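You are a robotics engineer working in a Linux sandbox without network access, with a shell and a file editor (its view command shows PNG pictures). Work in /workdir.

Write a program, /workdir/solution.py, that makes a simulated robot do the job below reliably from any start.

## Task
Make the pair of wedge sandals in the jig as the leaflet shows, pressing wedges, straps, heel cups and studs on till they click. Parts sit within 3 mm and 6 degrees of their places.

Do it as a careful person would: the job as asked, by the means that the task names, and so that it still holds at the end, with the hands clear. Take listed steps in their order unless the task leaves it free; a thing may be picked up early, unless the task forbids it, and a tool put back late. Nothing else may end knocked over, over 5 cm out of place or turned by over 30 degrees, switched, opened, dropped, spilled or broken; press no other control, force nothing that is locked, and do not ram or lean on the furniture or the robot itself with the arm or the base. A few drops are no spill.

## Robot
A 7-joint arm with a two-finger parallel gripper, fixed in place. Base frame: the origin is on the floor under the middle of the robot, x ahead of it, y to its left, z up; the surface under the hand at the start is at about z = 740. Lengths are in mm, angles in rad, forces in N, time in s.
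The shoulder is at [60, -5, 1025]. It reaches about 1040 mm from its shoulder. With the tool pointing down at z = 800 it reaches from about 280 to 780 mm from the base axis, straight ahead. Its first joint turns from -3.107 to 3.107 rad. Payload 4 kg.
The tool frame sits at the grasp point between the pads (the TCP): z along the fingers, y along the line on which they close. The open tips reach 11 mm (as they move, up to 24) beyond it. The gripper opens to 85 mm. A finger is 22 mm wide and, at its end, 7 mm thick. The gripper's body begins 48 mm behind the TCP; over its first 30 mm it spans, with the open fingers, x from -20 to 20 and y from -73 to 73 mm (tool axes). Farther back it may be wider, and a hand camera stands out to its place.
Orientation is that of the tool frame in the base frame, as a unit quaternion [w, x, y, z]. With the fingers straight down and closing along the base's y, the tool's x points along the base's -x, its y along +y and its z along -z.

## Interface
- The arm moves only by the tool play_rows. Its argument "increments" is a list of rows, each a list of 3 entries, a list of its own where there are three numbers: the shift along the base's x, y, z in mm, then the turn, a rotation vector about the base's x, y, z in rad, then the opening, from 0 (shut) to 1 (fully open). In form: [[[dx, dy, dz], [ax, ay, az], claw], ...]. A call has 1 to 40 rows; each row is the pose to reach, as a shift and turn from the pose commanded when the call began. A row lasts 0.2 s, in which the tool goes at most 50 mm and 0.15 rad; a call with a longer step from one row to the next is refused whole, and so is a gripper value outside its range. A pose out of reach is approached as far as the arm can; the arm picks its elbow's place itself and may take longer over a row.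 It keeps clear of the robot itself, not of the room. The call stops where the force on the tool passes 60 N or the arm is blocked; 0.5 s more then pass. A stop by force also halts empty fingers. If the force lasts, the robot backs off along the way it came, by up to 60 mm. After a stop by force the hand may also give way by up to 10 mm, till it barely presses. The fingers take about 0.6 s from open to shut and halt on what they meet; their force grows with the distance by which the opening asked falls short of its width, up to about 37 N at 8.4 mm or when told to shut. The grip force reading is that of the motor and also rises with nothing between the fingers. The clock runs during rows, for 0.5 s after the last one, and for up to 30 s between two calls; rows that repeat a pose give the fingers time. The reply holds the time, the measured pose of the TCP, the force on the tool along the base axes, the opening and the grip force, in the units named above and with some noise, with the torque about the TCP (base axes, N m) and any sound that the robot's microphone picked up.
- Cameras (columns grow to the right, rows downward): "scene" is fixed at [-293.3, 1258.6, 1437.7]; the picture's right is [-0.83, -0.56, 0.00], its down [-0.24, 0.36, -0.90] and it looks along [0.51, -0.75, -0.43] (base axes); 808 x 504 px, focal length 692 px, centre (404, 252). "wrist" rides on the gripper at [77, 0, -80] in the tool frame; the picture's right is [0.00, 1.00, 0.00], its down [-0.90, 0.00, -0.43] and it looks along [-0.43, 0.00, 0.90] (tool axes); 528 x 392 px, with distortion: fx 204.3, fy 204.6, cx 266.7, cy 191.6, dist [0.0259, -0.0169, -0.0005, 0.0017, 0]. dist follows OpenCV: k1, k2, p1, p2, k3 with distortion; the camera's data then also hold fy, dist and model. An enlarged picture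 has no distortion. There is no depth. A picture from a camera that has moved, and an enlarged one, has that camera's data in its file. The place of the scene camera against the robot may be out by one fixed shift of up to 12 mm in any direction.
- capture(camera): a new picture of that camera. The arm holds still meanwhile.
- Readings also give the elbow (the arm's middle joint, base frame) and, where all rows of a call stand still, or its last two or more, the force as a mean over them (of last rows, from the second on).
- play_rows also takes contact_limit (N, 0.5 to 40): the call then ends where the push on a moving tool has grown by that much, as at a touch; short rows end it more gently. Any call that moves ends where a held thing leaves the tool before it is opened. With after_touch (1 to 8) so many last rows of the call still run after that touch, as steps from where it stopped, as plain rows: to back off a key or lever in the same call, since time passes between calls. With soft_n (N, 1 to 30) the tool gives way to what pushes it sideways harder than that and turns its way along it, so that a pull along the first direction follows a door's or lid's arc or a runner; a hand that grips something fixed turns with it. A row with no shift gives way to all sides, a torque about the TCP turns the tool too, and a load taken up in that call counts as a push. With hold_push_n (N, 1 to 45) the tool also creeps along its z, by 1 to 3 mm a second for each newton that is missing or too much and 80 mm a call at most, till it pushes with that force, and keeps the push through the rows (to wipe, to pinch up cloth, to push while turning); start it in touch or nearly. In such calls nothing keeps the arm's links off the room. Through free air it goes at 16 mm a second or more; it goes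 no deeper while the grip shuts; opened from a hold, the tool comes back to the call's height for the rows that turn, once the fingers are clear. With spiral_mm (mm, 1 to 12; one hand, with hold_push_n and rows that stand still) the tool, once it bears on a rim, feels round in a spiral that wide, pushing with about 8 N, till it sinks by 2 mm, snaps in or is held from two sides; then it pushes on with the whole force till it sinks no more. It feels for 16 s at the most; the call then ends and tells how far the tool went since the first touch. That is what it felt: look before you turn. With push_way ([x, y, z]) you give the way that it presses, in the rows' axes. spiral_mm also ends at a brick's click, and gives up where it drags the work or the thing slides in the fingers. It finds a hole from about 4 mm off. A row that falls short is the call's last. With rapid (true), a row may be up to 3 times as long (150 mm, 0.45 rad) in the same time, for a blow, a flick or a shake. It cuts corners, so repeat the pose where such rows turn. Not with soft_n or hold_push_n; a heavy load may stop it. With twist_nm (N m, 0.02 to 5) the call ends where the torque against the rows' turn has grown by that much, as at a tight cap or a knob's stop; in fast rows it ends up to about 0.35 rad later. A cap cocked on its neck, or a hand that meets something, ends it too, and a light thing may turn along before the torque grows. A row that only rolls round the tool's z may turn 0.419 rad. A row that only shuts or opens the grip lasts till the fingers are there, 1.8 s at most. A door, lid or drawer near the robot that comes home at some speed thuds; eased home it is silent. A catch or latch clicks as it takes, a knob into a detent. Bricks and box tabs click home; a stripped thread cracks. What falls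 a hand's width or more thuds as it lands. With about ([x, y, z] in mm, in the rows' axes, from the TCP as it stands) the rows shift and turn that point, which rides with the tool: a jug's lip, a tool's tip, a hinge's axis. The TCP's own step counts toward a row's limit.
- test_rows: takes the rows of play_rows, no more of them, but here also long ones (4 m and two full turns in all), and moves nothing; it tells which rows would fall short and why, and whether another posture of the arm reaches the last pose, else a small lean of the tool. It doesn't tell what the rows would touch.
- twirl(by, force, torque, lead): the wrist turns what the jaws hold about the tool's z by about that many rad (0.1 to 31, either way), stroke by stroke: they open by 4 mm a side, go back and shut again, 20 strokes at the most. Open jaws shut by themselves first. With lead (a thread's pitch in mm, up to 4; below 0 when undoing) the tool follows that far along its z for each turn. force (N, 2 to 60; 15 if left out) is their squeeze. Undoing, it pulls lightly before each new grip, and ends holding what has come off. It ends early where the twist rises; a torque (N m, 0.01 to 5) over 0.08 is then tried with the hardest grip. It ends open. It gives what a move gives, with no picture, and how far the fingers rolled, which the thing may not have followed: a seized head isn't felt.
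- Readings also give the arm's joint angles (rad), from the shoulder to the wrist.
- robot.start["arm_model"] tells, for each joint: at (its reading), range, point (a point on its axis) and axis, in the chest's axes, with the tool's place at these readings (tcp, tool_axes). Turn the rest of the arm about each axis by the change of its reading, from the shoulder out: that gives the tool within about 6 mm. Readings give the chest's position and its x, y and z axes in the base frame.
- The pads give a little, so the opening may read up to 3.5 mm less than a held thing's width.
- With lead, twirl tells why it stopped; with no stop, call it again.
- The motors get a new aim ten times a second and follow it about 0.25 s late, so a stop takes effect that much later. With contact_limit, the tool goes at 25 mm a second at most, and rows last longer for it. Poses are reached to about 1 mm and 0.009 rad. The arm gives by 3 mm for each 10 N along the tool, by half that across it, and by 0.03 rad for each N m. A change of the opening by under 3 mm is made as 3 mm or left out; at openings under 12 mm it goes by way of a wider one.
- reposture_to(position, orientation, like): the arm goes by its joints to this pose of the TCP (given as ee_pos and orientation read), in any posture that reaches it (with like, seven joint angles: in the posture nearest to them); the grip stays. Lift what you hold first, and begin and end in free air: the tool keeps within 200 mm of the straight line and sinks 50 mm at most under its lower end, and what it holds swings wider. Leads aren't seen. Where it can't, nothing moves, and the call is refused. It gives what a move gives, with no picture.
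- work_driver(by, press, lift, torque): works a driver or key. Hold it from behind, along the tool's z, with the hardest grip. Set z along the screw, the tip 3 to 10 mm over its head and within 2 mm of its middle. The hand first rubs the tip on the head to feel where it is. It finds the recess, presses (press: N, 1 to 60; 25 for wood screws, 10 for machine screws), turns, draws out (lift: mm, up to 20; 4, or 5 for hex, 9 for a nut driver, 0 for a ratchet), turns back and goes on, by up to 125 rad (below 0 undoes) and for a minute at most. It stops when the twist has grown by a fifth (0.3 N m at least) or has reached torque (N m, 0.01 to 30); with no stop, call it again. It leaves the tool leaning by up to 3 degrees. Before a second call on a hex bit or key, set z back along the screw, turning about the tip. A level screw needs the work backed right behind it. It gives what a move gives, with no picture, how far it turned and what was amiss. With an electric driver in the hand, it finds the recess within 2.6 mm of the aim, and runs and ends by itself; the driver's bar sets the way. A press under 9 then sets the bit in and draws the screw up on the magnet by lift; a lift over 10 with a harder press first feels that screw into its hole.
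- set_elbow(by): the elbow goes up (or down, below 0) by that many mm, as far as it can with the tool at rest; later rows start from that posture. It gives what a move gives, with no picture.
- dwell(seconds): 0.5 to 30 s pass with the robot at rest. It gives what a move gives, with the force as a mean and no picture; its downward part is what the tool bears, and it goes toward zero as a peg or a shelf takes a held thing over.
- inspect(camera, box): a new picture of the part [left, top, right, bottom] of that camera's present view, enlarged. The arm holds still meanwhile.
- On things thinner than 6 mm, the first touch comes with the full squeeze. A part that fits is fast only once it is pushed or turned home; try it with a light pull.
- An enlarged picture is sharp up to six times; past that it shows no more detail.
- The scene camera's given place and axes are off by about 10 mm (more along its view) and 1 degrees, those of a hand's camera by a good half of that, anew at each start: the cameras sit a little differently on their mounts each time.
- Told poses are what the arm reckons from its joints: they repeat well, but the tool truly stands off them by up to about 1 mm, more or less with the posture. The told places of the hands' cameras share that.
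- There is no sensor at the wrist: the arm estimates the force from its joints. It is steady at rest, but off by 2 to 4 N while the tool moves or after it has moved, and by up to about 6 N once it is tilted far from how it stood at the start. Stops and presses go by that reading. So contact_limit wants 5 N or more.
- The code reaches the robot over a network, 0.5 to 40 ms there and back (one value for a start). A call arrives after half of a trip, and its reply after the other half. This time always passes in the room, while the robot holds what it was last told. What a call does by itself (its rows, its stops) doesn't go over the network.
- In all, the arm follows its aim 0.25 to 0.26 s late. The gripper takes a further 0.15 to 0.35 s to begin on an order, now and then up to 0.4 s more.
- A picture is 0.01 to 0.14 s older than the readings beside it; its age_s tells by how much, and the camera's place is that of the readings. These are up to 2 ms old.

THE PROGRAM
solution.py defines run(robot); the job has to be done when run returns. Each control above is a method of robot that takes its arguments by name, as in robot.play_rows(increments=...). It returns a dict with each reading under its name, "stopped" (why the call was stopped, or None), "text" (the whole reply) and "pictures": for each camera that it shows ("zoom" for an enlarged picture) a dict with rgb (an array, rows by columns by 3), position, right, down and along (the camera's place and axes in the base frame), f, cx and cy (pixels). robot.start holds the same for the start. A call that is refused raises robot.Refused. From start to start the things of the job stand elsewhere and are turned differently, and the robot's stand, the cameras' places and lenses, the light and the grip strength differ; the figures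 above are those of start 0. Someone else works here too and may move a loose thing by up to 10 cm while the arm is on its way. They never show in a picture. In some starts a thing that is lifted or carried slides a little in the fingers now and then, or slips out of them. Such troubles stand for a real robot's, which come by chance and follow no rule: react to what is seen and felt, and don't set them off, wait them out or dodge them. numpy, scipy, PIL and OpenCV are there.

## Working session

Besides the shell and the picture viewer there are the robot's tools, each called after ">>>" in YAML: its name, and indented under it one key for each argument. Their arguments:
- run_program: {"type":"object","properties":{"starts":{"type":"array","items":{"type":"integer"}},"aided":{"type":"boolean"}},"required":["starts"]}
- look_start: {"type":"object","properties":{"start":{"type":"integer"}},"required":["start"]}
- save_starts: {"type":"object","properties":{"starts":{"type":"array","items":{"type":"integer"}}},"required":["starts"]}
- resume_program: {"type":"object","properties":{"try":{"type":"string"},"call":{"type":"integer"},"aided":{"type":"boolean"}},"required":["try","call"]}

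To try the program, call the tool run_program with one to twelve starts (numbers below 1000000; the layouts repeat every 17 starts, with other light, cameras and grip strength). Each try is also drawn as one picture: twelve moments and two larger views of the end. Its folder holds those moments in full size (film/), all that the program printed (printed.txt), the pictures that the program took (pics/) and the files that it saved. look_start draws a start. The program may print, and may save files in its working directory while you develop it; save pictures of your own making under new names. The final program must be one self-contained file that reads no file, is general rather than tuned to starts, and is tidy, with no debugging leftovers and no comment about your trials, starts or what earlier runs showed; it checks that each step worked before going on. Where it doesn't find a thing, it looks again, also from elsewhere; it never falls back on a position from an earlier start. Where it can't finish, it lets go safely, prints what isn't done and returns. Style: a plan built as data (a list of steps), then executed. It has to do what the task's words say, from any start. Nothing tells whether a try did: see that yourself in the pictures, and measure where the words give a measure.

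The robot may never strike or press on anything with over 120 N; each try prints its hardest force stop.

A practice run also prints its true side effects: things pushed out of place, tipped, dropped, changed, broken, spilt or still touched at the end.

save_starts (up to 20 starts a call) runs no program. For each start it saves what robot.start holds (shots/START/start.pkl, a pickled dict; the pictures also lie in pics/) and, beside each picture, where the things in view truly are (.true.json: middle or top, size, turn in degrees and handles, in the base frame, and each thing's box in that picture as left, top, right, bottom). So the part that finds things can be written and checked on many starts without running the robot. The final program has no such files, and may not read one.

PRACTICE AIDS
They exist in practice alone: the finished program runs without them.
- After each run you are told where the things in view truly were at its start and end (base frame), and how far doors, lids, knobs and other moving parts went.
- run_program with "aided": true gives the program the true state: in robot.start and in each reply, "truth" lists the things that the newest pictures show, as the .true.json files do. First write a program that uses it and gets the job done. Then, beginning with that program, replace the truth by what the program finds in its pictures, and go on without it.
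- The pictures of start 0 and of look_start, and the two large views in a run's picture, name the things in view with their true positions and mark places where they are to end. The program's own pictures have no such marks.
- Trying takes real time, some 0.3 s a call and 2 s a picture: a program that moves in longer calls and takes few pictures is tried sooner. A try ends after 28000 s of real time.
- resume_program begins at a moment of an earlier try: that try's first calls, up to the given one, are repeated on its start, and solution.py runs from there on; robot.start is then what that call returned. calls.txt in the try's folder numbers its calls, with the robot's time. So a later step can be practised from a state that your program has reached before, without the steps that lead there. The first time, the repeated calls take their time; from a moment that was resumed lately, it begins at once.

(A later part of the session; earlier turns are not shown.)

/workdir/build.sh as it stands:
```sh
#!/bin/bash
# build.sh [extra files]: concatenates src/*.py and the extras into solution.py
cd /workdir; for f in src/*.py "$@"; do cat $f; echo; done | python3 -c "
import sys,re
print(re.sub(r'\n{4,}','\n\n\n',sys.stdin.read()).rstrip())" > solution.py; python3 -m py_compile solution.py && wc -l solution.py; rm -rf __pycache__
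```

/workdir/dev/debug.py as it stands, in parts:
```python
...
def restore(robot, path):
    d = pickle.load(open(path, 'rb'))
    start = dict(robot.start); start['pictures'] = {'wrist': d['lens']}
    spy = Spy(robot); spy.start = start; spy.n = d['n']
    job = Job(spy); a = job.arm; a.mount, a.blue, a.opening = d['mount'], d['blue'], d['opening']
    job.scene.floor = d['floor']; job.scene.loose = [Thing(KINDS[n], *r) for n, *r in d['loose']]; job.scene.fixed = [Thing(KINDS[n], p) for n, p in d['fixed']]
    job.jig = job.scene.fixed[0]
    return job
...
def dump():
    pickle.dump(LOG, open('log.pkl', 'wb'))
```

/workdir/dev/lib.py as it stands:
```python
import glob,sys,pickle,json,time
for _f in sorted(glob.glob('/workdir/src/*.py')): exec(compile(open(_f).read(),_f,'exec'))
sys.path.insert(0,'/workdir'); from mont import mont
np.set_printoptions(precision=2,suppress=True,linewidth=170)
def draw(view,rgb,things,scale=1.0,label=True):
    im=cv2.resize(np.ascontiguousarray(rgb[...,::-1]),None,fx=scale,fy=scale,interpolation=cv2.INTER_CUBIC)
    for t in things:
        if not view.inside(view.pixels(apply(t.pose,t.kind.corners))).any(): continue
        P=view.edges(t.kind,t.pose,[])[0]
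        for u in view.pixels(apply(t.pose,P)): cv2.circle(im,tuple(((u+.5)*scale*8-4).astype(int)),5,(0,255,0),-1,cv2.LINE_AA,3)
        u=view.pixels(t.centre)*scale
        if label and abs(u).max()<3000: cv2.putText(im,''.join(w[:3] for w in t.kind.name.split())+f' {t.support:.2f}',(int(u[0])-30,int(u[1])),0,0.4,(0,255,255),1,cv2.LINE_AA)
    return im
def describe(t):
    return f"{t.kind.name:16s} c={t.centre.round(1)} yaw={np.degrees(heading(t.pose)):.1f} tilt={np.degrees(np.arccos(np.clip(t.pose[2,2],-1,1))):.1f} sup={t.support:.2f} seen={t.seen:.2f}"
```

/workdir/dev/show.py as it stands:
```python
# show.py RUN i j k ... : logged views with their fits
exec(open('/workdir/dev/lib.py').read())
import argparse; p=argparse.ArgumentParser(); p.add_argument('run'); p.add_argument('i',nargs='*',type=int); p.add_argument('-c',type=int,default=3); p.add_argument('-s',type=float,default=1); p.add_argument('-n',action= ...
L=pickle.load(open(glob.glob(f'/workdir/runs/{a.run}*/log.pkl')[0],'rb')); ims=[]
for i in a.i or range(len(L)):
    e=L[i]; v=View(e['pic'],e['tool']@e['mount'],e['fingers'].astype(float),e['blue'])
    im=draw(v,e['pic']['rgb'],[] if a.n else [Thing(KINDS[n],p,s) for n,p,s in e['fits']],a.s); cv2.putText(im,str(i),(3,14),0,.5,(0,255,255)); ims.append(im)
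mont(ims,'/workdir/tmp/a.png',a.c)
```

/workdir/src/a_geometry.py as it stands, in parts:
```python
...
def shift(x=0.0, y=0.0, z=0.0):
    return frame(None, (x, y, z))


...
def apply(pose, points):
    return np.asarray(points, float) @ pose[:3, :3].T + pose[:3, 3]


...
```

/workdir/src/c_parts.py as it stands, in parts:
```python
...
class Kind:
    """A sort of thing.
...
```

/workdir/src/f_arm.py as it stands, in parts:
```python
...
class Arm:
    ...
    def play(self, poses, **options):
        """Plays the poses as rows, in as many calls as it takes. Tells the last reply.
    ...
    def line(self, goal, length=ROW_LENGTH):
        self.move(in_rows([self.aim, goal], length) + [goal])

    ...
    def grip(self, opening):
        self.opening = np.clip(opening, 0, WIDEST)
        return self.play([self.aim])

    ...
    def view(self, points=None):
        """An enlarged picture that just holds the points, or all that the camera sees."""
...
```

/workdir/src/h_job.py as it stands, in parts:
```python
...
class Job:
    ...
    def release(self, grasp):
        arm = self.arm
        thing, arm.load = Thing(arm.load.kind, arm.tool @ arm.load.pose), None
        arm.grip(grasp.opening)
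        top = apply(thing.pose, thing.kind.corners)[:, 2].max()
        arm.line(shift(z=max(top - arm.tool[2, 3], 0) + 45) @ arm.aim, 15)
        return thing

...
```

```bash
cd /workdir; sed -n '1,/Traceback/p' runs/016_start0/trace.txt | grep -v " view " | sed 's/stopped in row \([0-9]*\): the force on the tool changed.*/TOUCH\1/; s/{.contact_limit.: 6}/CL/' | grep -v "q=\[" | sed -n '/AIMED/,/VERIFY/p;/STEP [2-6]/,/load/p' | cut -c1-330
```

```text
  AIMED goal=[438.39 -12.41 774.06] off [ 0.01 -0.19  9.54] [ 0.07 -0.16  0.25]
   #72 130.0s play[11] d=[ -0.    0.  -13.1] CL p=[438.4, -12.1, 775.6] F=[-1.3, -1.4, 0.6] w=38.8/6  TOUCH9
   #73 147.1s play[2] d=[0. 0. 0.] {'hold_push_n': 12, 'spiral_mm': 2} p=[436.5, -13.3, 772.7] F=[0.3, -3.5, 6.5] w=38.8/7   {'the tool went since the first touch': [-1.9, -0.9, -2.6]}
   #74 148.7s play[1] d=[0. 0. 0.]  p=[436.2, -13.3, 772.7] F=[1.5, -1.3, -1.3] w=64.4/0   
   #75 150.2s play[5] d=[ 0.   0.  45.9]  p=[436.4, -12.6, 815.9] F=[-0.8, -0.5, -2.8] w=64.4/0   
      base [ 0.44  0.04 -0.04] [ 0.19 -0.18  0.02]
  VERIFY [ 0.1  -0.54 -0.62] [-0.25  0.21  0.48] sup=0.90
STEP 2 left midsole call=76 t=150 cpu=3
  PICK left midsole     c=[434.5 347.1 744.1] yaw=-89.4 tilt=0.0 sup=0.91 seen=0.94 w=54.1 lean=0 goal=[414.41 352.08 761.24]
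   #79 155.8s play[5] d=[ -0.2  -0.3 -77.7]  p=[414.5, 351.9, 781.1] F=[2.0, -0.6, -1.3] w=64.4/0   
   #80 157.3s play[5] d=[ -0.    0.  -20.5] CL p=[414.1, 352.2, 760.5] F=[-0.9, 0.8, -1.3] w=64.4/0   
   #81 159.1s play[1] d=[0. 0. 0.]  p=[414.3, 352.3, 761.2] F=[-0.7, 0.3, -1.2] w=55.6/0  stopped in row 1: the held thing left the tool; the commande 
   #82 160.7s play[1] d=[0. 0. 0.]  p=[414.4, 352.3, 761.6] F=[-0.7, 0.4, -0.8] w=52.0/3   
   #83 161.9s play[1] d=[0. 0. 0.]  p=[414.5, 352.4, 761.9] F=[-0.5, 0.3, -0.5] w=50.4/5   
   #84 162.8s play[1] d=[0. 0. 0.]  p=[414.5, 352.4, 762.1] F=[-1.1, -0.2, 1.4] w=49.6/7   
   #85 164.1s play[4] d=[ 0.  0. 25.]  p=[414.4, 352.2, 785.9] F=[0.1, -0.7, -1.2] w=49.6/7   
      load sup=0.82 moved [-0.3   0.    0.59] [-0.3 -0.3 -0. ]
  AIMED goal=[438.1  113.06 780.5 ] off [ 0.1  -0.06 20.1 ] [-0.18 -0.11  0.11]
   #91 174.2s play[20] d=[ -0.   0. -23.] CL p=[438.2, 113.7, 779.9] F=[0.2, -1.2, 3.3] w=49.6/7   
   #92 175.8s play[1] d=[0. 0. 0.]  p=[437.9, 113.6, 779.9] F=[0.7, -1.6, -1.3] w=64.0/0   
   #93 177.1s play[4] d=[ 0.  0. 45.]  p=[438.1, 113.1, 822.8] F=[-0.1, -1.6, -1.5] w=64.0/0   
      base [ 0.01 -0.24 -0.72] [ 0.03  0.09 -0.05]
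  VERIFY [-0.46  0.17  0.08] [-0.27 -0.91 -0.01] sup=0.91
STEP 3 right midsole call=94 t=177 cpu=4
  PICK right midsole    c=[ 450.  -258.7  744.1] yaw=-90.0 tilt=0.0 sup=0.93 seen=0.94 w=54.1 lean=0 goal=[ 429.97 -263.89  761.18]
   #97 182.6s play[5] d=[ -0.3  -0.1 -77.8]  p=[429.8, -264.0, 781.4] F=[-0.7, -1.3, 0.7] w=64.0/0   
   #98 184.1s play[5] d=[  0.    0.  -20.5] CL p=[429.8, -263.5, 761.3] F=[0.1, -1.1, -1.6] w=64.0/0   
   #99 185.2s play[1] d=[0. 0. 0.]  p=[429.8, -263.3, 762.2] F=[-1.6, -0.6, 0.8] w=50.0/6   
   #100 186.6s play[4] d=[ 0.  0. 25.]  p=[430.4, -263.8, 786.3] F=[-0.3, -0.3, -0.5] w=50.0/6   
      load sup=0.82 moved [-0.35 -0.27  0.25] [ 0.1 -0.2  0.1]
  AIMED goal=[438.96 -12.6  781.14] off [-0.36 -0.1  19.96] [0.09 0.17 0.12]
   #106 194.1s play[20] d=[  0.1   0.  -23. ] CL p=[439.0, -12.9, 795.4] F=[-0.3, 0.0, -2.9] w=50.0/5  TOUCH8
   #107 198.7s play[2] d=[0. 0. 0.] {'hold_push_n': 12, 'spiral_mm': 2} p=[438.1, -12.8, 779.0] F=[-2.9, -0.4, 0.5] w=50.0/6  stopped in row 2: it sank and bears again, or is held from t {'the tool went since the first touch': [-0.9, -0.1, -16.4]}
   #108 200.0s play[1] d=[0. 0. 0.]  p=[438.0, -12.8, 779.0] F=[-2.7, -0.3, 0.0] w=64.4/0   
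   #109 201.3s play[4] d=[ 0.  0. 45.]  p=[437.8, -12.5, 824.0] F=[0.5, 0.3, -1.9] w=64.4/0   
      base [-0.08  0.53  0.09] [ 0.15 -0.25  0.14]
  VERIFY [-0.   -0.42 -0.81] [-0.45  0.48  0.66] sup=0.92
STEP 4 left wedge call=110 t=201 cpu=6
  PICK left wedge       c=[403.9 539.  757.3] yaw=-2.9 tilt=0.0 sup=0.88 seen=0.95 w=54.1 lean=0 goal=[397.72 519.16 763.26]
   #113 207.2s play[4] d=[  0.2  -0.4 -51.7]  p=[397.6, 518.3, 809.6] F=[-0.7, -0.1, 0.2] w=64.4/0   
   #114 209.9s play[11] d=[  0.    0.2 -46.9] CL p=[397.6, 519.4, 763.3] F=[1.9, -0.5, -1.0] w=64.4/0   
   #115 211.0s play[1] d=[0. 0. 0.]  p=[397.6, 519.4, 763.4] F=[2.2, -0.5, -1.5] w=54.8/17   
   #116 211.8s play[1] d=[0. 0. 0.]  p=[397.6, 519.4, 763.4] F=[2.1, -0.6, -1.5] w=54.8/17   
   #117 213.0s play[1] d=[0. 0. 0.]  p=[397.5, 519.4, 763.4] F=[2.1, -0.6, -1.5] w=54.8/22   
   #118 214.2s play[1] d=[0. 0. 0.]  p=[397.6, 519.4, 763.4] F=[2.2, -0.7, -1.6] w=54.8/36   
   #119 215.6s play[4] d=[ 0.  0. 25.]  p=[397.8, 519.2, 788.1] F=[-1.1, 0.7, -1.8] w=54.8/36   
      load sup=0.80 moved [-0.11  0.   -0.33] [ 0.1  0.1 -0.1]
  AIMED goal=[438.24 112.92 789.7 ] off [ 0.26 -0.12 11.4 ] [ 0.15 -0.31  0.13]
   #125 225.0s play[12] d=[ -0.1   0.  -14.1] CL p=[438.5, 113.2, 791.7] F=[-1.1, 1.2, -0.2] w=54.8/36  TOUCH11
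   #126 227.5s play[10] d=[0. 0. 0.] {'hold_push_n': 20} p=[438.3, 113.5, 790.3] F=[-4.4, 0.2, 19.3] w=54.8/36   {'heard': 'snap'}
   #127 230.1s play[10] d=[0. 0. 0.] {'hold_push_n': 32} p=[438.4, 113.5, 785.0] F=[-7.8, -2.2, 30.5] w=55.2/36   
   #128 232.6s play[10] d=[0. 0. 0.] {'hold_push_n': 45} p=[438.4, 113.5, 776.4] F=[-11.0, -2.2, 43.0] w=54.8/35   
   #129 234.7s play[1] d=[0. 0. 0.]  p=[439.2, 114.0, 777.5] F=[-0.7, -0.4, -0.5] w=64.4/0   {'heard': 'pop'}
   #130 236.2s play[5] d=[ 0.   0.  54.8]  p=[438.2, 112.9, 811.6] F=[0.6, -1.9, 0.1] w=64.4/0   
      base [-0.15 -0.12 -0.79] [-0.04 -0.   -0.01]
  VERIFY [-1.01  0.78  1.9 ] [ 0.02  0.02 -0.06] sup=0.86
STEP 5 right wedge call=131 t=236 cpu=7
  PICK right wedge      c=[ 456.5 -437.2  757.4] yaw=-151.2 tilt=0.0 sup=0.88 seen=0.95 w=54.2 lean=0 goal=[ 442.31 -422.02  763.37]
   #134 242.6s play[4] d=[ -0.8   0.4 -51.5]  p=[442.2, -421.8, 810.4] F=[1.0, 0.5, 0.1] w=64.4/0   
   #135 245.3s play[11] d=[  0.   -0.  -47.1] CL p=[441.8, -421.5, 762.7] F=[0.7, 0.1, 0.7] w=64.4/0   
   #136 247.1s play[1] d=[0. 0. 0.]  p=[442.4, -422.0, 763.0] F=[1.1, 0.4, -1.2] w=54.8/37   
   #137 248.5s play[4] d=[ 0.  0. 25.]  p=[442.3, -422.0, 788.6] F=[-0.2, -1.7, -1.3] w=54.8/37   
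      load sup=0.79 moved [ 0.23  0.27 -0.13] [-0.1  0.  -0.1]
  AIMED goal=[437.54 -12.89 790.14] off [ 0.16  0.19 11.26] [ 0.22 -0.04  0.09]
   #143 257.0s play[12] d=[ -0.   -0.  -14.1] CL p=[437.6, -13.1, 795.0] F=[-0.4, -1.3, -0.4] w=54.8/36  TOUCH8
   #144 274.6s play[2] d=[0. 0. 0.] {'hold_push_n': 12, 'spiral_mm': 2} p=[438.2, -11.8, 791.3] F=[-1.0, 4.0, 7.0] w=54.8/37   {'the tool went since the first touch': [0.5, 1.3, 0.0]}
   #145 277.1s play[10] d=[0. 0. 0.] {'hold_push_n': 20} p=[438.0, -11.5, 790.1] F=[-4.9, 4.5, 17.4] w=54.8/37   {'heard': 'snap'}
   #146 279.7s play[10] d=[0. 0. 0.] {'hold_push_n': 32} p=[438.3, -11.8, 785.4] F=[-9.4, 4.2, 30.5] w=54.8/36   
   #147 282.2s play[10] d=[0. 0. 0.] {'hold_push_n': 45} p=[438.3, -12.0, 776.4] F=[-12.3, 4.0, 43.4] w=54.8/37   
   #148 284.9s play[1] d=[0. 0. 0.]  p=[438.4, -12.3, 777.4] F=[-1.7, -0.1, -1.4] w=64.4/0   {'heard': 'pop'}
   #149 286.4s play[5] d=[ 0.   0.  55.2]  p=[438.8, -14.4, 812.8] F=[-0.2, -1.8, -0.9] w=64.4/0   
      base [-0.21  1.54  0.54] [ 0.06  0.03 -0.  ]
  VERIFY [-0.31 -1.18  0.46] [-0.04  0.    0.21] sup=0.85
STEP 6 left toe strap call=150 t=286 cpu=9
      ~ 3.0 stud             c=[689.8 304.8 743.7] yaw=5.0 tilt=2.1 sup=0.87 seen=1.00
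  PICK left toe strap   c=[734.3 394.7 749.6] yaw=85.9 tilt=91.5 sup=0.78 seen=1.00 w=6.6 lean=17 goal=[706.4  364.95 769.07]
   #153 296.5s play[3] d=[ -0.4  -0.5 -32.8]  p=[706.7, 364.6, 803.1] F=[0.2, -0.5, -1.2] w=16.4/0   
   #154 298.6s play[8] d=[ -0.1   0.1 -34.1] CL p=[706.5, 364.5, 768.5] F=[-0.8, 2.2, -1.3] w=16.4/0   
   #155 299.7s play[1] d=[0. 0. 0.]  p=[706.5, 364.5, 768.4] F=[-0.8, 2.1, -1.2] w=5.6/35   
   #156 301.1s play[4] d=[ 0.  0. 25.]  p=[706.5, 365.1, 794.2] F=[-1.3, -1.5, -2.7] w=5.6/35   
Traceback (most recent call last):
```

```bash
cd /workdir
cat > dev/x1.py <<'E'
def run(robot):
    job = restore(robot, '/workdir/runs/016_start0/state_4.pkl'); a = job.arm; a.opening = 0
    try:
        box = lambda: apply(a.tool, [[0,-60,0],[0,60,0],[0,0,60],[70,0,20]])
        a.view(box())
        for f in (10, 14, 18, 25, 32, 4, 40, 4):
            r = a.play([a.aim] * 5, hold_push_n=f); a.view(box())
        a.grip(64); a.line(shift(z=45) @ a.aim, 15); a.view(box())
    finally: dump()
E
./build.sh dev/debug.py dev/x1.py
```

```text
1577 solution.py
```

>>> resume_program:
  try: "016_start0"
  call: 125

```text
start 0: the program ran to its end; ended at 240 s after 20 calls; force stops 0; side effects: none; picture: runs/017_start0/film.png
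truly, at the start (base frame, mm): left outsole middle [442.0, 235.0, 752.0], turned -87.0 degrees; left midsole middle [435.0, 347.0, 744.0], turned -90.0 degrees; large flower middle [543.0, 509.0, 743.0], turned 34.0 degrees; small flower middle [720.0, 226.0, 743.0], turned -126.0 degrees; right outsole middle [436.0, -130.0, 752.0], turned 104.0 degrees; right midsole middle [450.0, -259.0, 744.0], turned -90.0 degrees; large flower middle [713.0, -3.0, 743.0], turned -88.0 degrees; small flower middle [708.0, 84.0, 743.0], turned 117.0 degrees; left cork wedge middle [404.0, 539.0, 758.0], turned -3.0 degrees; left toe strap middle [735.0, 395.0, 751.0], turned 86.0 degrees; narrow strap middle [833.0, 304.0, 749.0], turned 48.0 degrees; instep strap middle [643.0, 205.0, 754.0], turned 47.0 degrees; heel cup middle [612.0, 141.0, 761.0], turned -38.0 degrees; flower stud middle [691.0, 305.0, 746.0], turned -173.0 degrees; right cork wedge middle [457.0, -438.0, 758.0], turned -151.0 degrees; right toe strap middle [629.0, -414.0, 755.0], turned 78.0 degrees
truly, at the end (base frame, mm): left outsole middle [459.0, 108.0, 762.0], turned -90.0 degrees; left midsole middle [458.0, 109.0, 762.0], turned -90.0 degrees; large flower middle [543.0, 509.0, 743.0], turned 34.0 degrees; small flower middle [720.0, 226.0, 743.0], turned -126.0 degrees; right outsole middle [458.0, -8.0, 762.0], turned -89.0 degrees; right midsole middle [458.0, -8.0, 762.0], turned -89.0 degrees; large flower middle [713.0, -3.0, 743.0], turned -88.0 degrees; small flower middle [708.0, 84.0, 743.0], turned 117.0 degrees; left cork wedge middle [459.0, 108.0, 785.0], turned -90.0 degrees; left toe strap middle [735.0, 395.0, 751.0], turned 86.0 degrees; narrow strap middle [833.0,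 304.0, 749.0], turned 48.0 degrees; instep strap middle [643.0, 205.0, 754.0], turned 47.0 degrees; heel cup middle [612.0, 141.0, 761.0], turned -38.0 degrees; flower stud middle [691.0, 305.0, 746.0], turned -173.0 degrees; right cork wedge middle [457.0, -438.0, 758.0], turned -151.0 degrees; right toe strap middle [629.0, -414.0, 755.0], turned 78.0 degrees
```

```bash
cd /workdir; wc -l src/*.py dev/*.py; cat runs/017_start0/trace.txt | cut -c1-260 | head -80
```

```text
    82 src/a_geometry.py
   116 src/b_mesh.py
   276 src/c_parts.py
   249 src/d_vision.py
   182 src/e_scene.py
   186 src/f_arm.py
   144 src/g_planner.py
   242 src/h_job.py
    67 dev/arm0.py
    25 dev/b1.py
    31 dev/boot.py
    85 dev/debug.py
    13 dev/f1.py
    23 dev/f2.py
    26 dev/f3.py
    10 dev/f4.py
    24 dev/f5.py
    18 dev/f6.py
    10 dev/f7.py
     9 dev/f8.py
    15 dev/lib.py
     8 dev/run_over.py
    11 dev/run_steps.py
    12 dev/run_survey.py
    73 dev/shapefit.py
     8 dev/show.py
     9 dev/t1.py
     9 dev/t10.py
    15 dev/t2.py
    11 dev/t3.py
    34 dev/t4.py
    22 dev/t5.py
    16 dev/t6.py
    13 dev/t7.py
     9 dev/t8.py
    25 dev/t9.py
     9 dev/x1.py
    13 dev/x2.py
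  2130 total
   #111 view 0 f=431
   #112 226.6s play[5] d=[0. 0. 0.] {'hold_push_n': 10} p=[438.4, 113.4, 790.6] F=[-2.0, 1.2, 8.2] w=54.8/36   {'heard': 'snap'}
   #113 view 1 f=431
   #114 228.2s play[5] d=[0. 0. 0.] {'hold_push_n': 14} p=[438.3, 113.4, 790.6] F=[-3.2, 0.5, 15.1] w=54.8/36   
   #115 view 2 f=431
   #116 229.8s play[5] d=[0. 0. 0.] {'hold_push_n': 18} p=[438.3, 113.4, 790.6] F=[-3.9, 0.3, 17.3] w=54.8/36   
   #117 view 3 f=431
   #118 231.4s play[5] d=[0. 0. 0.] {'hold_push_n': 25} p=[438.3, 113.4, 790.5] F=[-6.1, -0.4, 24.1] w=54.8/36   
   #119 view 4 f=431
   #120 233.1s play[5] d=[0. 0. 0.] {'hold_push_n': 32} p=[438.3, 113.3, 786.4] F=[-7.2, 0.1, 28.1] w=54.8/36   
   #121 view 5 f=431
   #122 234.7s play[5] d=[0. 0. 0.] {'hold_push_n': 4} p=[438.4, 113.3, 786.5] F=[-0.6, 2.1, 3.1] w=54.8/36   
   #123 view 6 f=431
   #124 236.3s play[5] d=[0. 0. 0.] {'hold_push_n': 40} p=[438.4, 113.2, 783.1] F=[-8.7, -0.8, 38.1] w=55.2/36   
   #125 view 7 f=431
   #126 237.9s play[5] d=[0. 0. 0.] {'hold_push_n': 4} p=[438.5, 113.2, 783.2] F=[-0.2, 1.6, 3.3] w=54.8/35   
   #127 view 8 f=431
   #128 239.1s play[1] d=[0. 0. 0.]  p=[437.6, 112.8, 782.2] F=[0.1, 0.2, 0.2] w=63.6/0   
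   #129 240.4s play[4] d=[ 0.  0. 45.]  p=[438.0, 113.1, 827.7] F=[0.3, -0.4, -1.4] w=63.6/0   
   #130 view 9 f=431
```

```bash
cd /workdir; cat src/a_geometry.py src/c_parts.py
```

```text
"""Makes the pair of wedge sandals in the jig, in the order of the leaflet.

Every part is a small 3D model that is fitted to the edges in enlarged pictures of the
wrist camera. Lengths are in mm, angles in rad, poses are 4 x 4 matrices in the base frame.
"""
from copy import copy
from typing import NamedTuple

import cv2
import numpy as np
from scipy import ndimage
from scipy.optimize import least_squares
from scipy.spatial import cKDTree
from scipy.spatial.transform import Rotation, Slerp

# ------------------------------------------------------------------------------ geometry

UP = np.array([0.0, 0.0, 1.0])


def unit(v):
    v = np.asarray(v, float)
    return v / np.maximum(np.linalg.norm(v, axis=-1, keepdims=True), 1e-12)


def wrap(angle):
    return (angle + np.pi) % (2 * np.pi) - np.pi


def frame(rotation=None, position=(0, 0, 0)):
    pose = np.eye(4)
    if rotation is not None:
        pose[:3, :3] = rotation
    pose[:3, 3] = position
    return pose


def shift(x=0.0, y=0.0, z=0.0):
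    return frame(None, (x, y, z))


def turn(x=0.0, y=0.0, z=0.0):
    return frame(cv2.Rodrigues(np.array([x, y, z], float))[0])


def nudge(step):
    """The pose for a shift (first three numbers) and a rotation vector (last three)."""
    return shift(*step[:3]) @ turn(*step[3:])


def inverse(pose):
    return frame(pose[:3, :3].T, -pose[:3, :3].T @ pose[:3, 3])


def apply(pose, points):
    return np.asarray(points, float) @ pose[:3, :3].T + pose[:3, 3]


def rotation_vector(pose):
    return Rotation.from_matrix(pose[:3, :3]).as_rotvec()


def difference(a, b):
    """Distance and angle between two poses."""
    return np.linalg.norm(a[:3, 3] - b[:3, 3]), np.linalg.norm(rotation_vector(inverse(a) @ b))


def between(a, b, share):
    step = inverse(a) @ b
    return a @ nudge(share * np.r_[step[:3, 3], rotation_vector(step)])


def heading(pose):
    return np.arctan2(pose[1, 0], pose[0, 0])


def align(a, b):
    """The shortest turn that takes direction a to direction b."""
    axis = np.cross(unit(a), unit(b))
    return turn(*unit(axis) * np.arctan2(np.linalg.norm(axis), unit(a) @ unit(b)))



# --------------------------------------------------------------------------------- parts
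# Frame of the left sandal: x to its right, y to the toe, z up. The right one is its mirror.

MIRROR = np.diag([-1.0, 1, 1, 1])
SIDES = {"left": np.eye(4), "right": MIRROR}
SOLE = np.array([
    1.1, -116.0, 6.4, -114.8, 11.5, -112.8, 16.3, -109.8, 20.5, -105.7, 23.4, -101.1, 25.1,
    -95.9, 26.6, -89.4, 27.5, -82.3, 27.2, -73.8, 26.2, -62.4, 24.7, -49.1, 22.5, -36.5, 21.1,
    -27.3, 21.0, -18.7, 21.9, -9.0, 23.4, 1.5, 24.9, 9.3, 28.5, 17.3, 33.4, 27.9, 35.9, 36.5,
    38.4, 46.6, 39.9, 55.7, 40.4, 65.0, 40.3, 74.8, 39.3, 83.2, 37.4, 90.4, 34.7, 97.5, 31.8,
    103.2, 28.0, 108.2, 22.8, 112.1, 17.8, 114.5, 12.7, 116.1, 8.0, 116.0, 2.9, 115.2, -3.1,
    112.7, -9.5, 109.2, -15.7, 104.6, -21.6, 99.2, -26.6, 92.9, -30.8, 86.3, -34.0, 79.2, -36.9,
    70.7, -39.2, 61.7, -40.3, 54.0, -40.4, 45.8, -39.4, 35.1, -38.2, 24.2, -35.5, 11.9, -33.4,
    -0.4, -31.8, -12.5, -31.3, -22.1, -31.2, -37.4, -31.2, -51.8, -31.5, -67.2, -31.9, -79.4,
    -31.3, -87.5, -29.7, -94.8, -27.8, -100.8, -24.7, -105.8, -20.3, -110.0, -15.0, -113.3,
    -9.9, -115.1, -4.1, -116.0]).reshape(-1, 2)
SOLE_PINS = (-2.65, -61.9), (-1.84, 35.9)
SOLE_IN_JIG = shift(x=-57.75)
JIG_PINS = ((-59.9, -120.5), (-92.1, -94.85), (-27.6, -94.85), (-91.8, 89.8), (-15.25, 89.8),
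            (-47.9, 120.4))
JIG_THICKNESS = 10.2
NOTCHES = (((-44.33, -23.42, 17.66), (3.6, 22.46, 20.88), (57.43, 80.37, 34.16)),
           ((-44.33, -23.42, -26.85), (3.6, 22.46, -30.21), (45.51, 68.36, -32.84)))
NOTCH_FLOOR, HEEL_LEDGE = 7.52, 25.62
HEEL_CENTRE, HEEL_RADIUS, HEEL_END = (-2.15, -86.84), 23.54, -75.86
TOE_SKEW = 0.171
RACK_TABS = ((-135.5, 8.1), (-135.5, -20), (-64.6, 20.1), (-64.6, -7.8), (-22.6, 12), (-22.6, -12),
             (32.3, 12), (32.3, -12), (75.7, 13), (75.7, -13), (124.1, 13), (124.1, -13))


def jig_mesh():
    pins = [lathe([(4, 0), (4, 3.83), (1.9, 7.16)], 12).moved(shift(*at)) for at in JIG_PINS]
    clamp = prism(rectangle(-143, -121.2, -59, -39), -JIG_THICKNESS, 0).without_edges()
    half = joined([marking(SOLE, 0).moved(SOLE_IN_JIG), clamp] + pins)
    letter = np.array([[-75, 34.1], [-43.6, 34.1], [-43.6, 41], [-66.1, 41], [-66.1, 76.1], [-75, 76.1]])
    board = prism(rectangle(-121.14, 121.14, -129.24, 128.9), -JIG_THICKNESS, 0)
    return board + half + half.moved(MIRROR) + marking(letter, 0)


def outsole_mesh():
    pin = lathe([(3.5, 8), (3.5, 22), (1.45, 25)], 16)
    return joined([prism(SOLE, 0.6, 8, 0.8)] + [pin.moved(shift(*at)) for at in SOLE_PINS])


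def midsole_mesh():
    return joined([prism(SOLE, 0.6, 9, 0.8)] + [marking(circle(3.78) + at, 9) for at in SOLE_PINS])


def wedge_mesh():
    """A base plate, a ledge for the heel cup and the notched, sloping body."""
    toe = np.argmax(SOLE[:, 1])
    flanks = SOLE[:toe + 1], np.vstack([SOLE[:1], SOLE[:toe - 1:-1]])
    rims, ledges = [], []
    for flank, notches in zip(flanks, NOTCHES):
        def edge(y):
            return np.interp(y, flank[:, 1], flank[:, 0]), y, 1
        rim, last = [edge(HEEL_END)], HEEL_END
        for start, end, wall in notches:
            rim += [(x, y, 1) for x, y in flank if last + 2 < y < start - 2]
            rim += [edge(start), (wall, start, 0), (wall, end, 0), edge(end)]
            last = end
        rims.append(rim + [(x, y, 1) for x, y in flank if y > last + 2])
        ledges.append([(x, y) for x, y in flank if y < HEEL_END - 2] + [edge(HEEL_END + 1)[:2]])
    arc = -circle(HEEL_RADIUS, 28)[:15] + HEEL_CENTRE
    core = level(np.vstack([[arc[0, 0], HEEL_END], arc, [arc[-1, 0], HEEL_END]]), 0)
    plan = np.vstack([core, rims[0], rims[1][-2::-1]])
    outline, bevel = plan[:, :2], 1.22 * plan[:, 2]
    fall = np.clip((outline[:, 1] + 70.04) / 114.48, 0, 1)
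    top = 35.64 - 18.08 * fall ** 2 * (3 - 2 * fall)
    face = inset(outline, bevel)
    corner = (bevel > 0) & (np.roll(bevel, 1) * np.roll(bevel, -1) == 0)
    face[corner] = outline[corner] - np.sign(outline[corner]) * [1.22, 0]
    body = loft([level(outline, 0.76), level(outline, top - bevel - 0.01), level(face, top)])
    ledge = inset(np.array(ledges[1][:0:-1] + ledges[0]), 0.08)
    return body + prism(inset(SOLE, 0.08), 0.8, NOTCH_FLOOR) + prism(ledge, 3, HEEL_LEDGE)


def toe_strap_mesh():
    skew = np.eye(4)
    skew[1, 0] = TOE_SKEW
    post = lathe([(2.33, 44), (2.33, 62.25), (0.95, 64.2)], 16)
    collar = lathe([(7.94, 43.1), (7.94, 44.75)])
    return arch(75.4, 43.6, 31.7, 22.05, 3.75, 0.5).moved(skew) + collar + post


def heel_cup_mesh():
    return arch(55.6, 37.7, 27.75, 41.9, 3.84, 0.5).moved(shift(0, 9.95, 20.95) @ turn(x=np.pi / 2))


def flower_mesh(petals, at, length, width, waist, top, hub, hub_top):
    oval = circle(1, 14) * [width, length]
    petal = loft([level(oval * size + [0, at], z) for size, z in ((0.78, 0), (1, waist), (0.8, top))])
    ring = joined([petal.moved(turn(z=2 * np.pi * k / petals)) for k in range(petals)])
    return ring + prism(circle(hub, 24), 0, hub_top) + marking(circle(2.93), hub_top)


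def stud_mesh():
    return lathe([(7.45, 0), (7.45, 8.82), (5.83, 11.79), (3, 12.8)], 24)


def rack_mesh():
    tabs = [prism(rectangle(-6.9, 6.9, -1.7, 1.7) + at, 4.1, 13) for at in RACK_TABS]
    return joined([prism(rectangle(-151.65, 151.65, -26.8, 26.8), 0, 4.1)] + tabs)


def slab(x0, x1, y0, y1, height):
    """A box in small facets, so that a camera close by still sees most of them whole."""
    corners = rectangle(x0, x1, y0, y1)
    outline = np.vstack([np.linspace(a, b, 5)[:-1] for a, b in zip(corners, np.roll(corners, -1, 0))])
    return loft([level(outline, z) for z in np.linspace(0, height, 5)])


def leaflet_mesh():
    foot = prism(rectangle(-180, 180, 10, 150), 0, 3).without_edges()
    return slab(-210, 210, 0, 4, 298).moved(shift(z=9.1) @ turn(x=-0.54)) + foot


def cloud(mesh):
    """Points on the surface, about a millimetre apart."""
    random = np.random.default_rng(0)
    a, b, c = mesh.triangles.transpose(1, 0, 2)
    area = np.linalg.norm(np.cross(b - a, c - a), axis=1)
    chosen = random.choice(len(a), min(int(area.sum() / 2), 100000), p=area / area.sum())
    faces = (random.dirichlet([1, 1, 1], len(chosen))[..., None] * mesh.triangles[chosen]).sum(1)
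    start, along = mesh.edges[:, 0], mesh.edges[:, 1] - mesh.edges[:, 0]
    count = np.ceil(np.linalg.norm(along, axis=1) / 1.5).astype(int)
    share = np.concatenate([np.arange(n) / n for n in count if n])[:, None]
    return np.vstack([faces, np.repeat(start, count, 0) + np.repeat(along, count, 0) * share])


def thinned(points, spacing):
    cells = np.floor(points / spacing) @ 4096.0 ** np.arange(points.shape[1])
    return points[np.unique(cells, return_index=True)[1]]


class Pinch(NamedTuple):
    """The pads close along `axis` on what lies within `reach` of `point`, `depth` from their tips."""
    point: tuple
    axis: tuple
    reach: float
    depth: float
    price: float = 0.0
    to_seat: bool = True


class Kind:
    """A sort of thing.

    turns: in how many turns about its z it looks the same. downs: which of its directions
    may point down when it rests. pinches: the ways to hold it. seat_lean: how far the
    fingers may lean while they put it on the sandal. give: by what share of its width a soft
    thing is squeezed.
    """

    def __init__(self, name, mesh, colour, count=2, turns=1, downs=(-UP,), pinches=(), seat_lean=0.3, give=0.0):
        self.name, self.mesh, self.colour, self.count = name, mesh, colour, count
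        self.downs, self.pinches, self.seat_lean, self.give = unit(downs), pinches, seat_lean, give
        self.symmetries = [turn(z=2 * np.pi * k / turns) for k in range(turns)]
        self.points = cloud(mesh)
        self.corners = np.unique(mesh.triangles.reshape(-1, 3).round(3), axis=0)
        self.centre = (self.corners.min(0) + self.corners.max(0)) / 2
        if turns > 1:
            self.centre[:2] = 0
        self.radius = np.linalg.norm(self.corners - self.centre, axis=1).max()
        self.area = min(4 * len(thinned(apply(align(down, -UP), self.points)[:, :2], 2))
                        for down in self.downs)

    def squeezed(self, tool, share):
        """Its shape when a tool at this pose in its frame has pressed it to a share of its width."""
        kind = copy(self)
        kind.mesh = self.mesh.moved(tool @ np.diag([1, share, 1, 1]) @ inverse(tool))
        return kind

    def standing(self, rotation, spot):
        """The pose with this rotation, its centre over the spot and its lowest point as high."""
        x, y, _ = apply(rotation, self.centre)
        return shift(*spot - np.array([x, y, apply(rotation, self.corners)[:, 2].min()])) @ rotation

    def resting(self, pose, floor):
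        """The pose of rest on the floor that is nearest to this one."""
        downs = np.vstack([apply(pose @ s, self.downs) - pose[:3, 3] for s in self.symmetries])
        rotation = align(downs[np.argmin(downs[:, 2])], -UP) @ frame(pose[:3, :3])
        return self.standing(rotation, [*apply(pose, self.centre)[:2], floor])


def sole_pinches(z, depth):
    places = (-20, 0), (-34, 1), (-8, 1.5), (-52, 2), (-70, 4), (62, 5)
    return [Pinch((0, y, z), (1, 0, 0), 50, depth, price) for y, price in places]


def wall_pinches(span, height, rise, skew=0.0):
    """Pinches on the wall of an arch, all along it."""
    a, b, angle = span / 2 - 2, rise - 2, np.linspace(0, np.pi, 13)
    spots = [(a * np.cos(t), height - rise + b * np.sin(t), b * np.cos(t), a * np.sin(t)) for t in angle]
    spots += [(x, z, x, 0) for x in (a, -a) for z in np.arange(8, height - rise - 4, 14)]
    return [Pinch((x, skew * x, z), (dx, 0, dz), 9, 4, 2.5, False) for x, z, dx, dz in spots]


def strap(name, mesh, colour, span, height, rise, grips, skew=0.0):
    pinches = [Pinch((0, 0, z), (1, 0, 0), 50, 4, price) for z, price in grips]
    pinches += wall_pinches(span, height, rise, skew)
    return Kind(name, mesh, colour, 2 - bool(skew), 2, (-UP, (skew, -1, 0)), pinches, 0.15)


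def flower(name, colour, petals, *shape):
    pinches = [Pinch((0, 0, shape[3]), (*axis, 0), 30, 2.6, 1.5 * (petals % 2 == k % 2 == 0))
               for k, axis in enumerate(circle(1, 2 * petals)[:petals, ::-1])]
    return Kind(name, flower_mesh(petals, *shape), colour, 2, petals, pinches=pinches)


def heel_cup():
    upright = shift(0, 9.95, 34) @ turn(x=np.pi / 2)
    walls = [p._replace(point=apply(upright, p.point), axis=upright[:3, :3] @ p.axis, depth=12)
             for p in wall_pinches(55.6, 37.7, 27.75)]
    across = [Pinch((0, 2, 26), (1, 0, 0), 50, 8), Pinch((0, 2, 34), (1, 0, 0), 50, 5, 1)]
    return Kind("heel cup", heel_cup_mesh(), "brown", pinches=across + walls, seat_lean=0.15)


def catalogue():
    kinds = [
        Kind("jig", jig_mesh(), "wood", 1),
        Kind("leaflet", leaflet_mesh(), "pale", 1),
        Kind("box", slab(-159, 159, -97, 97, 110), "pale", 1, 2),
        strap("narrow strap", arch(59.7, 58.7, 31.87, 18.07, 3.86, 0.5), "pale", 59.7, 58.7, 31.87, ((23, 0), (13, 1))),
        strap("instep strap", arch(53.15, 79.7, 31.87, 19.96, 3.8, 0.5), "brown", 53.15, 79.7, 31.87, ((38, 0), (24, 1), (10, 2))),
        heel_cup(),
        flower("large flower", "pink", 7, 14.69, 8.31, 6.93, 3.25, 5.8, 9.63, 6.79),
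        flower("small flower", "pale", 6, 9.94, 5.63, 4.71, 2.56, 5.12, 6.53, 6.12),
        Kind("stud", stud_mesh(), "brass", 2, 12,
             pinches=[Pinch((0, 0, 6), (*axis, 0), 20, 3.5) for axis in circle(1, 12)[:6]]),
    ]
    for side, mirror in SIDES.items():
        kinds += [
            Kind(f"{side} rack", rack_mesh().moved(mirror), "wood", 1),
            Kind(f"{side} outsole", outsole_mesh().moved(mirror), "black", 1, pinches=sole_pinches(5, 3), give=0.32),
            Kind(f"{side} midsole", midsole_mesh().moved(mirror), "pale", 1, pinches=sole_pinches(5, 3.2), give=0.12),
            Kind(f"{side} wedge", wedge_mesh().moved(mirror), "wood", 1, pinches=sole_pinches(12, 8)),
            strap(f"{side} toe strap", toe_strap_mesh().moved(mirror), "red", 75.4, 43.6, 31.7, ((15.7, 0), (9, 1)),
                  TOE_SKEW * mirror[0, 0]),
        ]
    return {kind.name: kind for kind in kinds}


KINDS = catalogue()
LOOSE_KINDS = [kind for kind in KINDS.values() if kind.pinches or "rack" in kind.name]


class Step(NamedTuple):
    """A part goes to its seat in the jig's frame, aimed by the part `base` that is there already.

    entry: how high over the seat it meets the pins or notches that guide it.
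    """
    title: str
    kind: Kind
    seat: np.ndarray
    base: Kind
    entry: float
    clicks: bool


LEAFLET = (
    ("{} outsole", (0, 0, 0), "jig", 7.2, False),
    ("{} midsole", (0, 0, 8), "jig", 17, False),
    ("{} wedge", (0, 0, 17), "jig", 8, True),
    ("{} toe strap", (0.66, 62.92, 24.52), "{} wedge", 10.1, True),
    ("narrow strap", (-4.67, 13.03, 24.52), "{} wedge", 15.3, True),
    ("instep strap", (-4.6, -33.88, 24.52), "{} wedge", 24.8, True),
    ("heel cup", (*HEEL_CENTRE, 42.62), "{} wedge", 10, True),
    ("large flower", (0.66, 62.92, 69.27), "{} toe strap", 19.5, False),
    ("small flower", (0.66, 62.92, 76.06), "{} toe strap", 12.7, False),
    ("stud", (0.66, 62.92, 82.18), "{} toe strap", 6.6, True),
)
PLAN = [Step(f"{side} {name.removeprefix('{} ')}", KINDS[name.format(side)],
             mirror @ SOLE_IN_JIG @ shift(*seat) @ mirror, KINDS[base.format(side)], entry, clicks)
        for name, seat, base, entry, clicks in LEAFLET for side, mirror in SIDES.items()]
```

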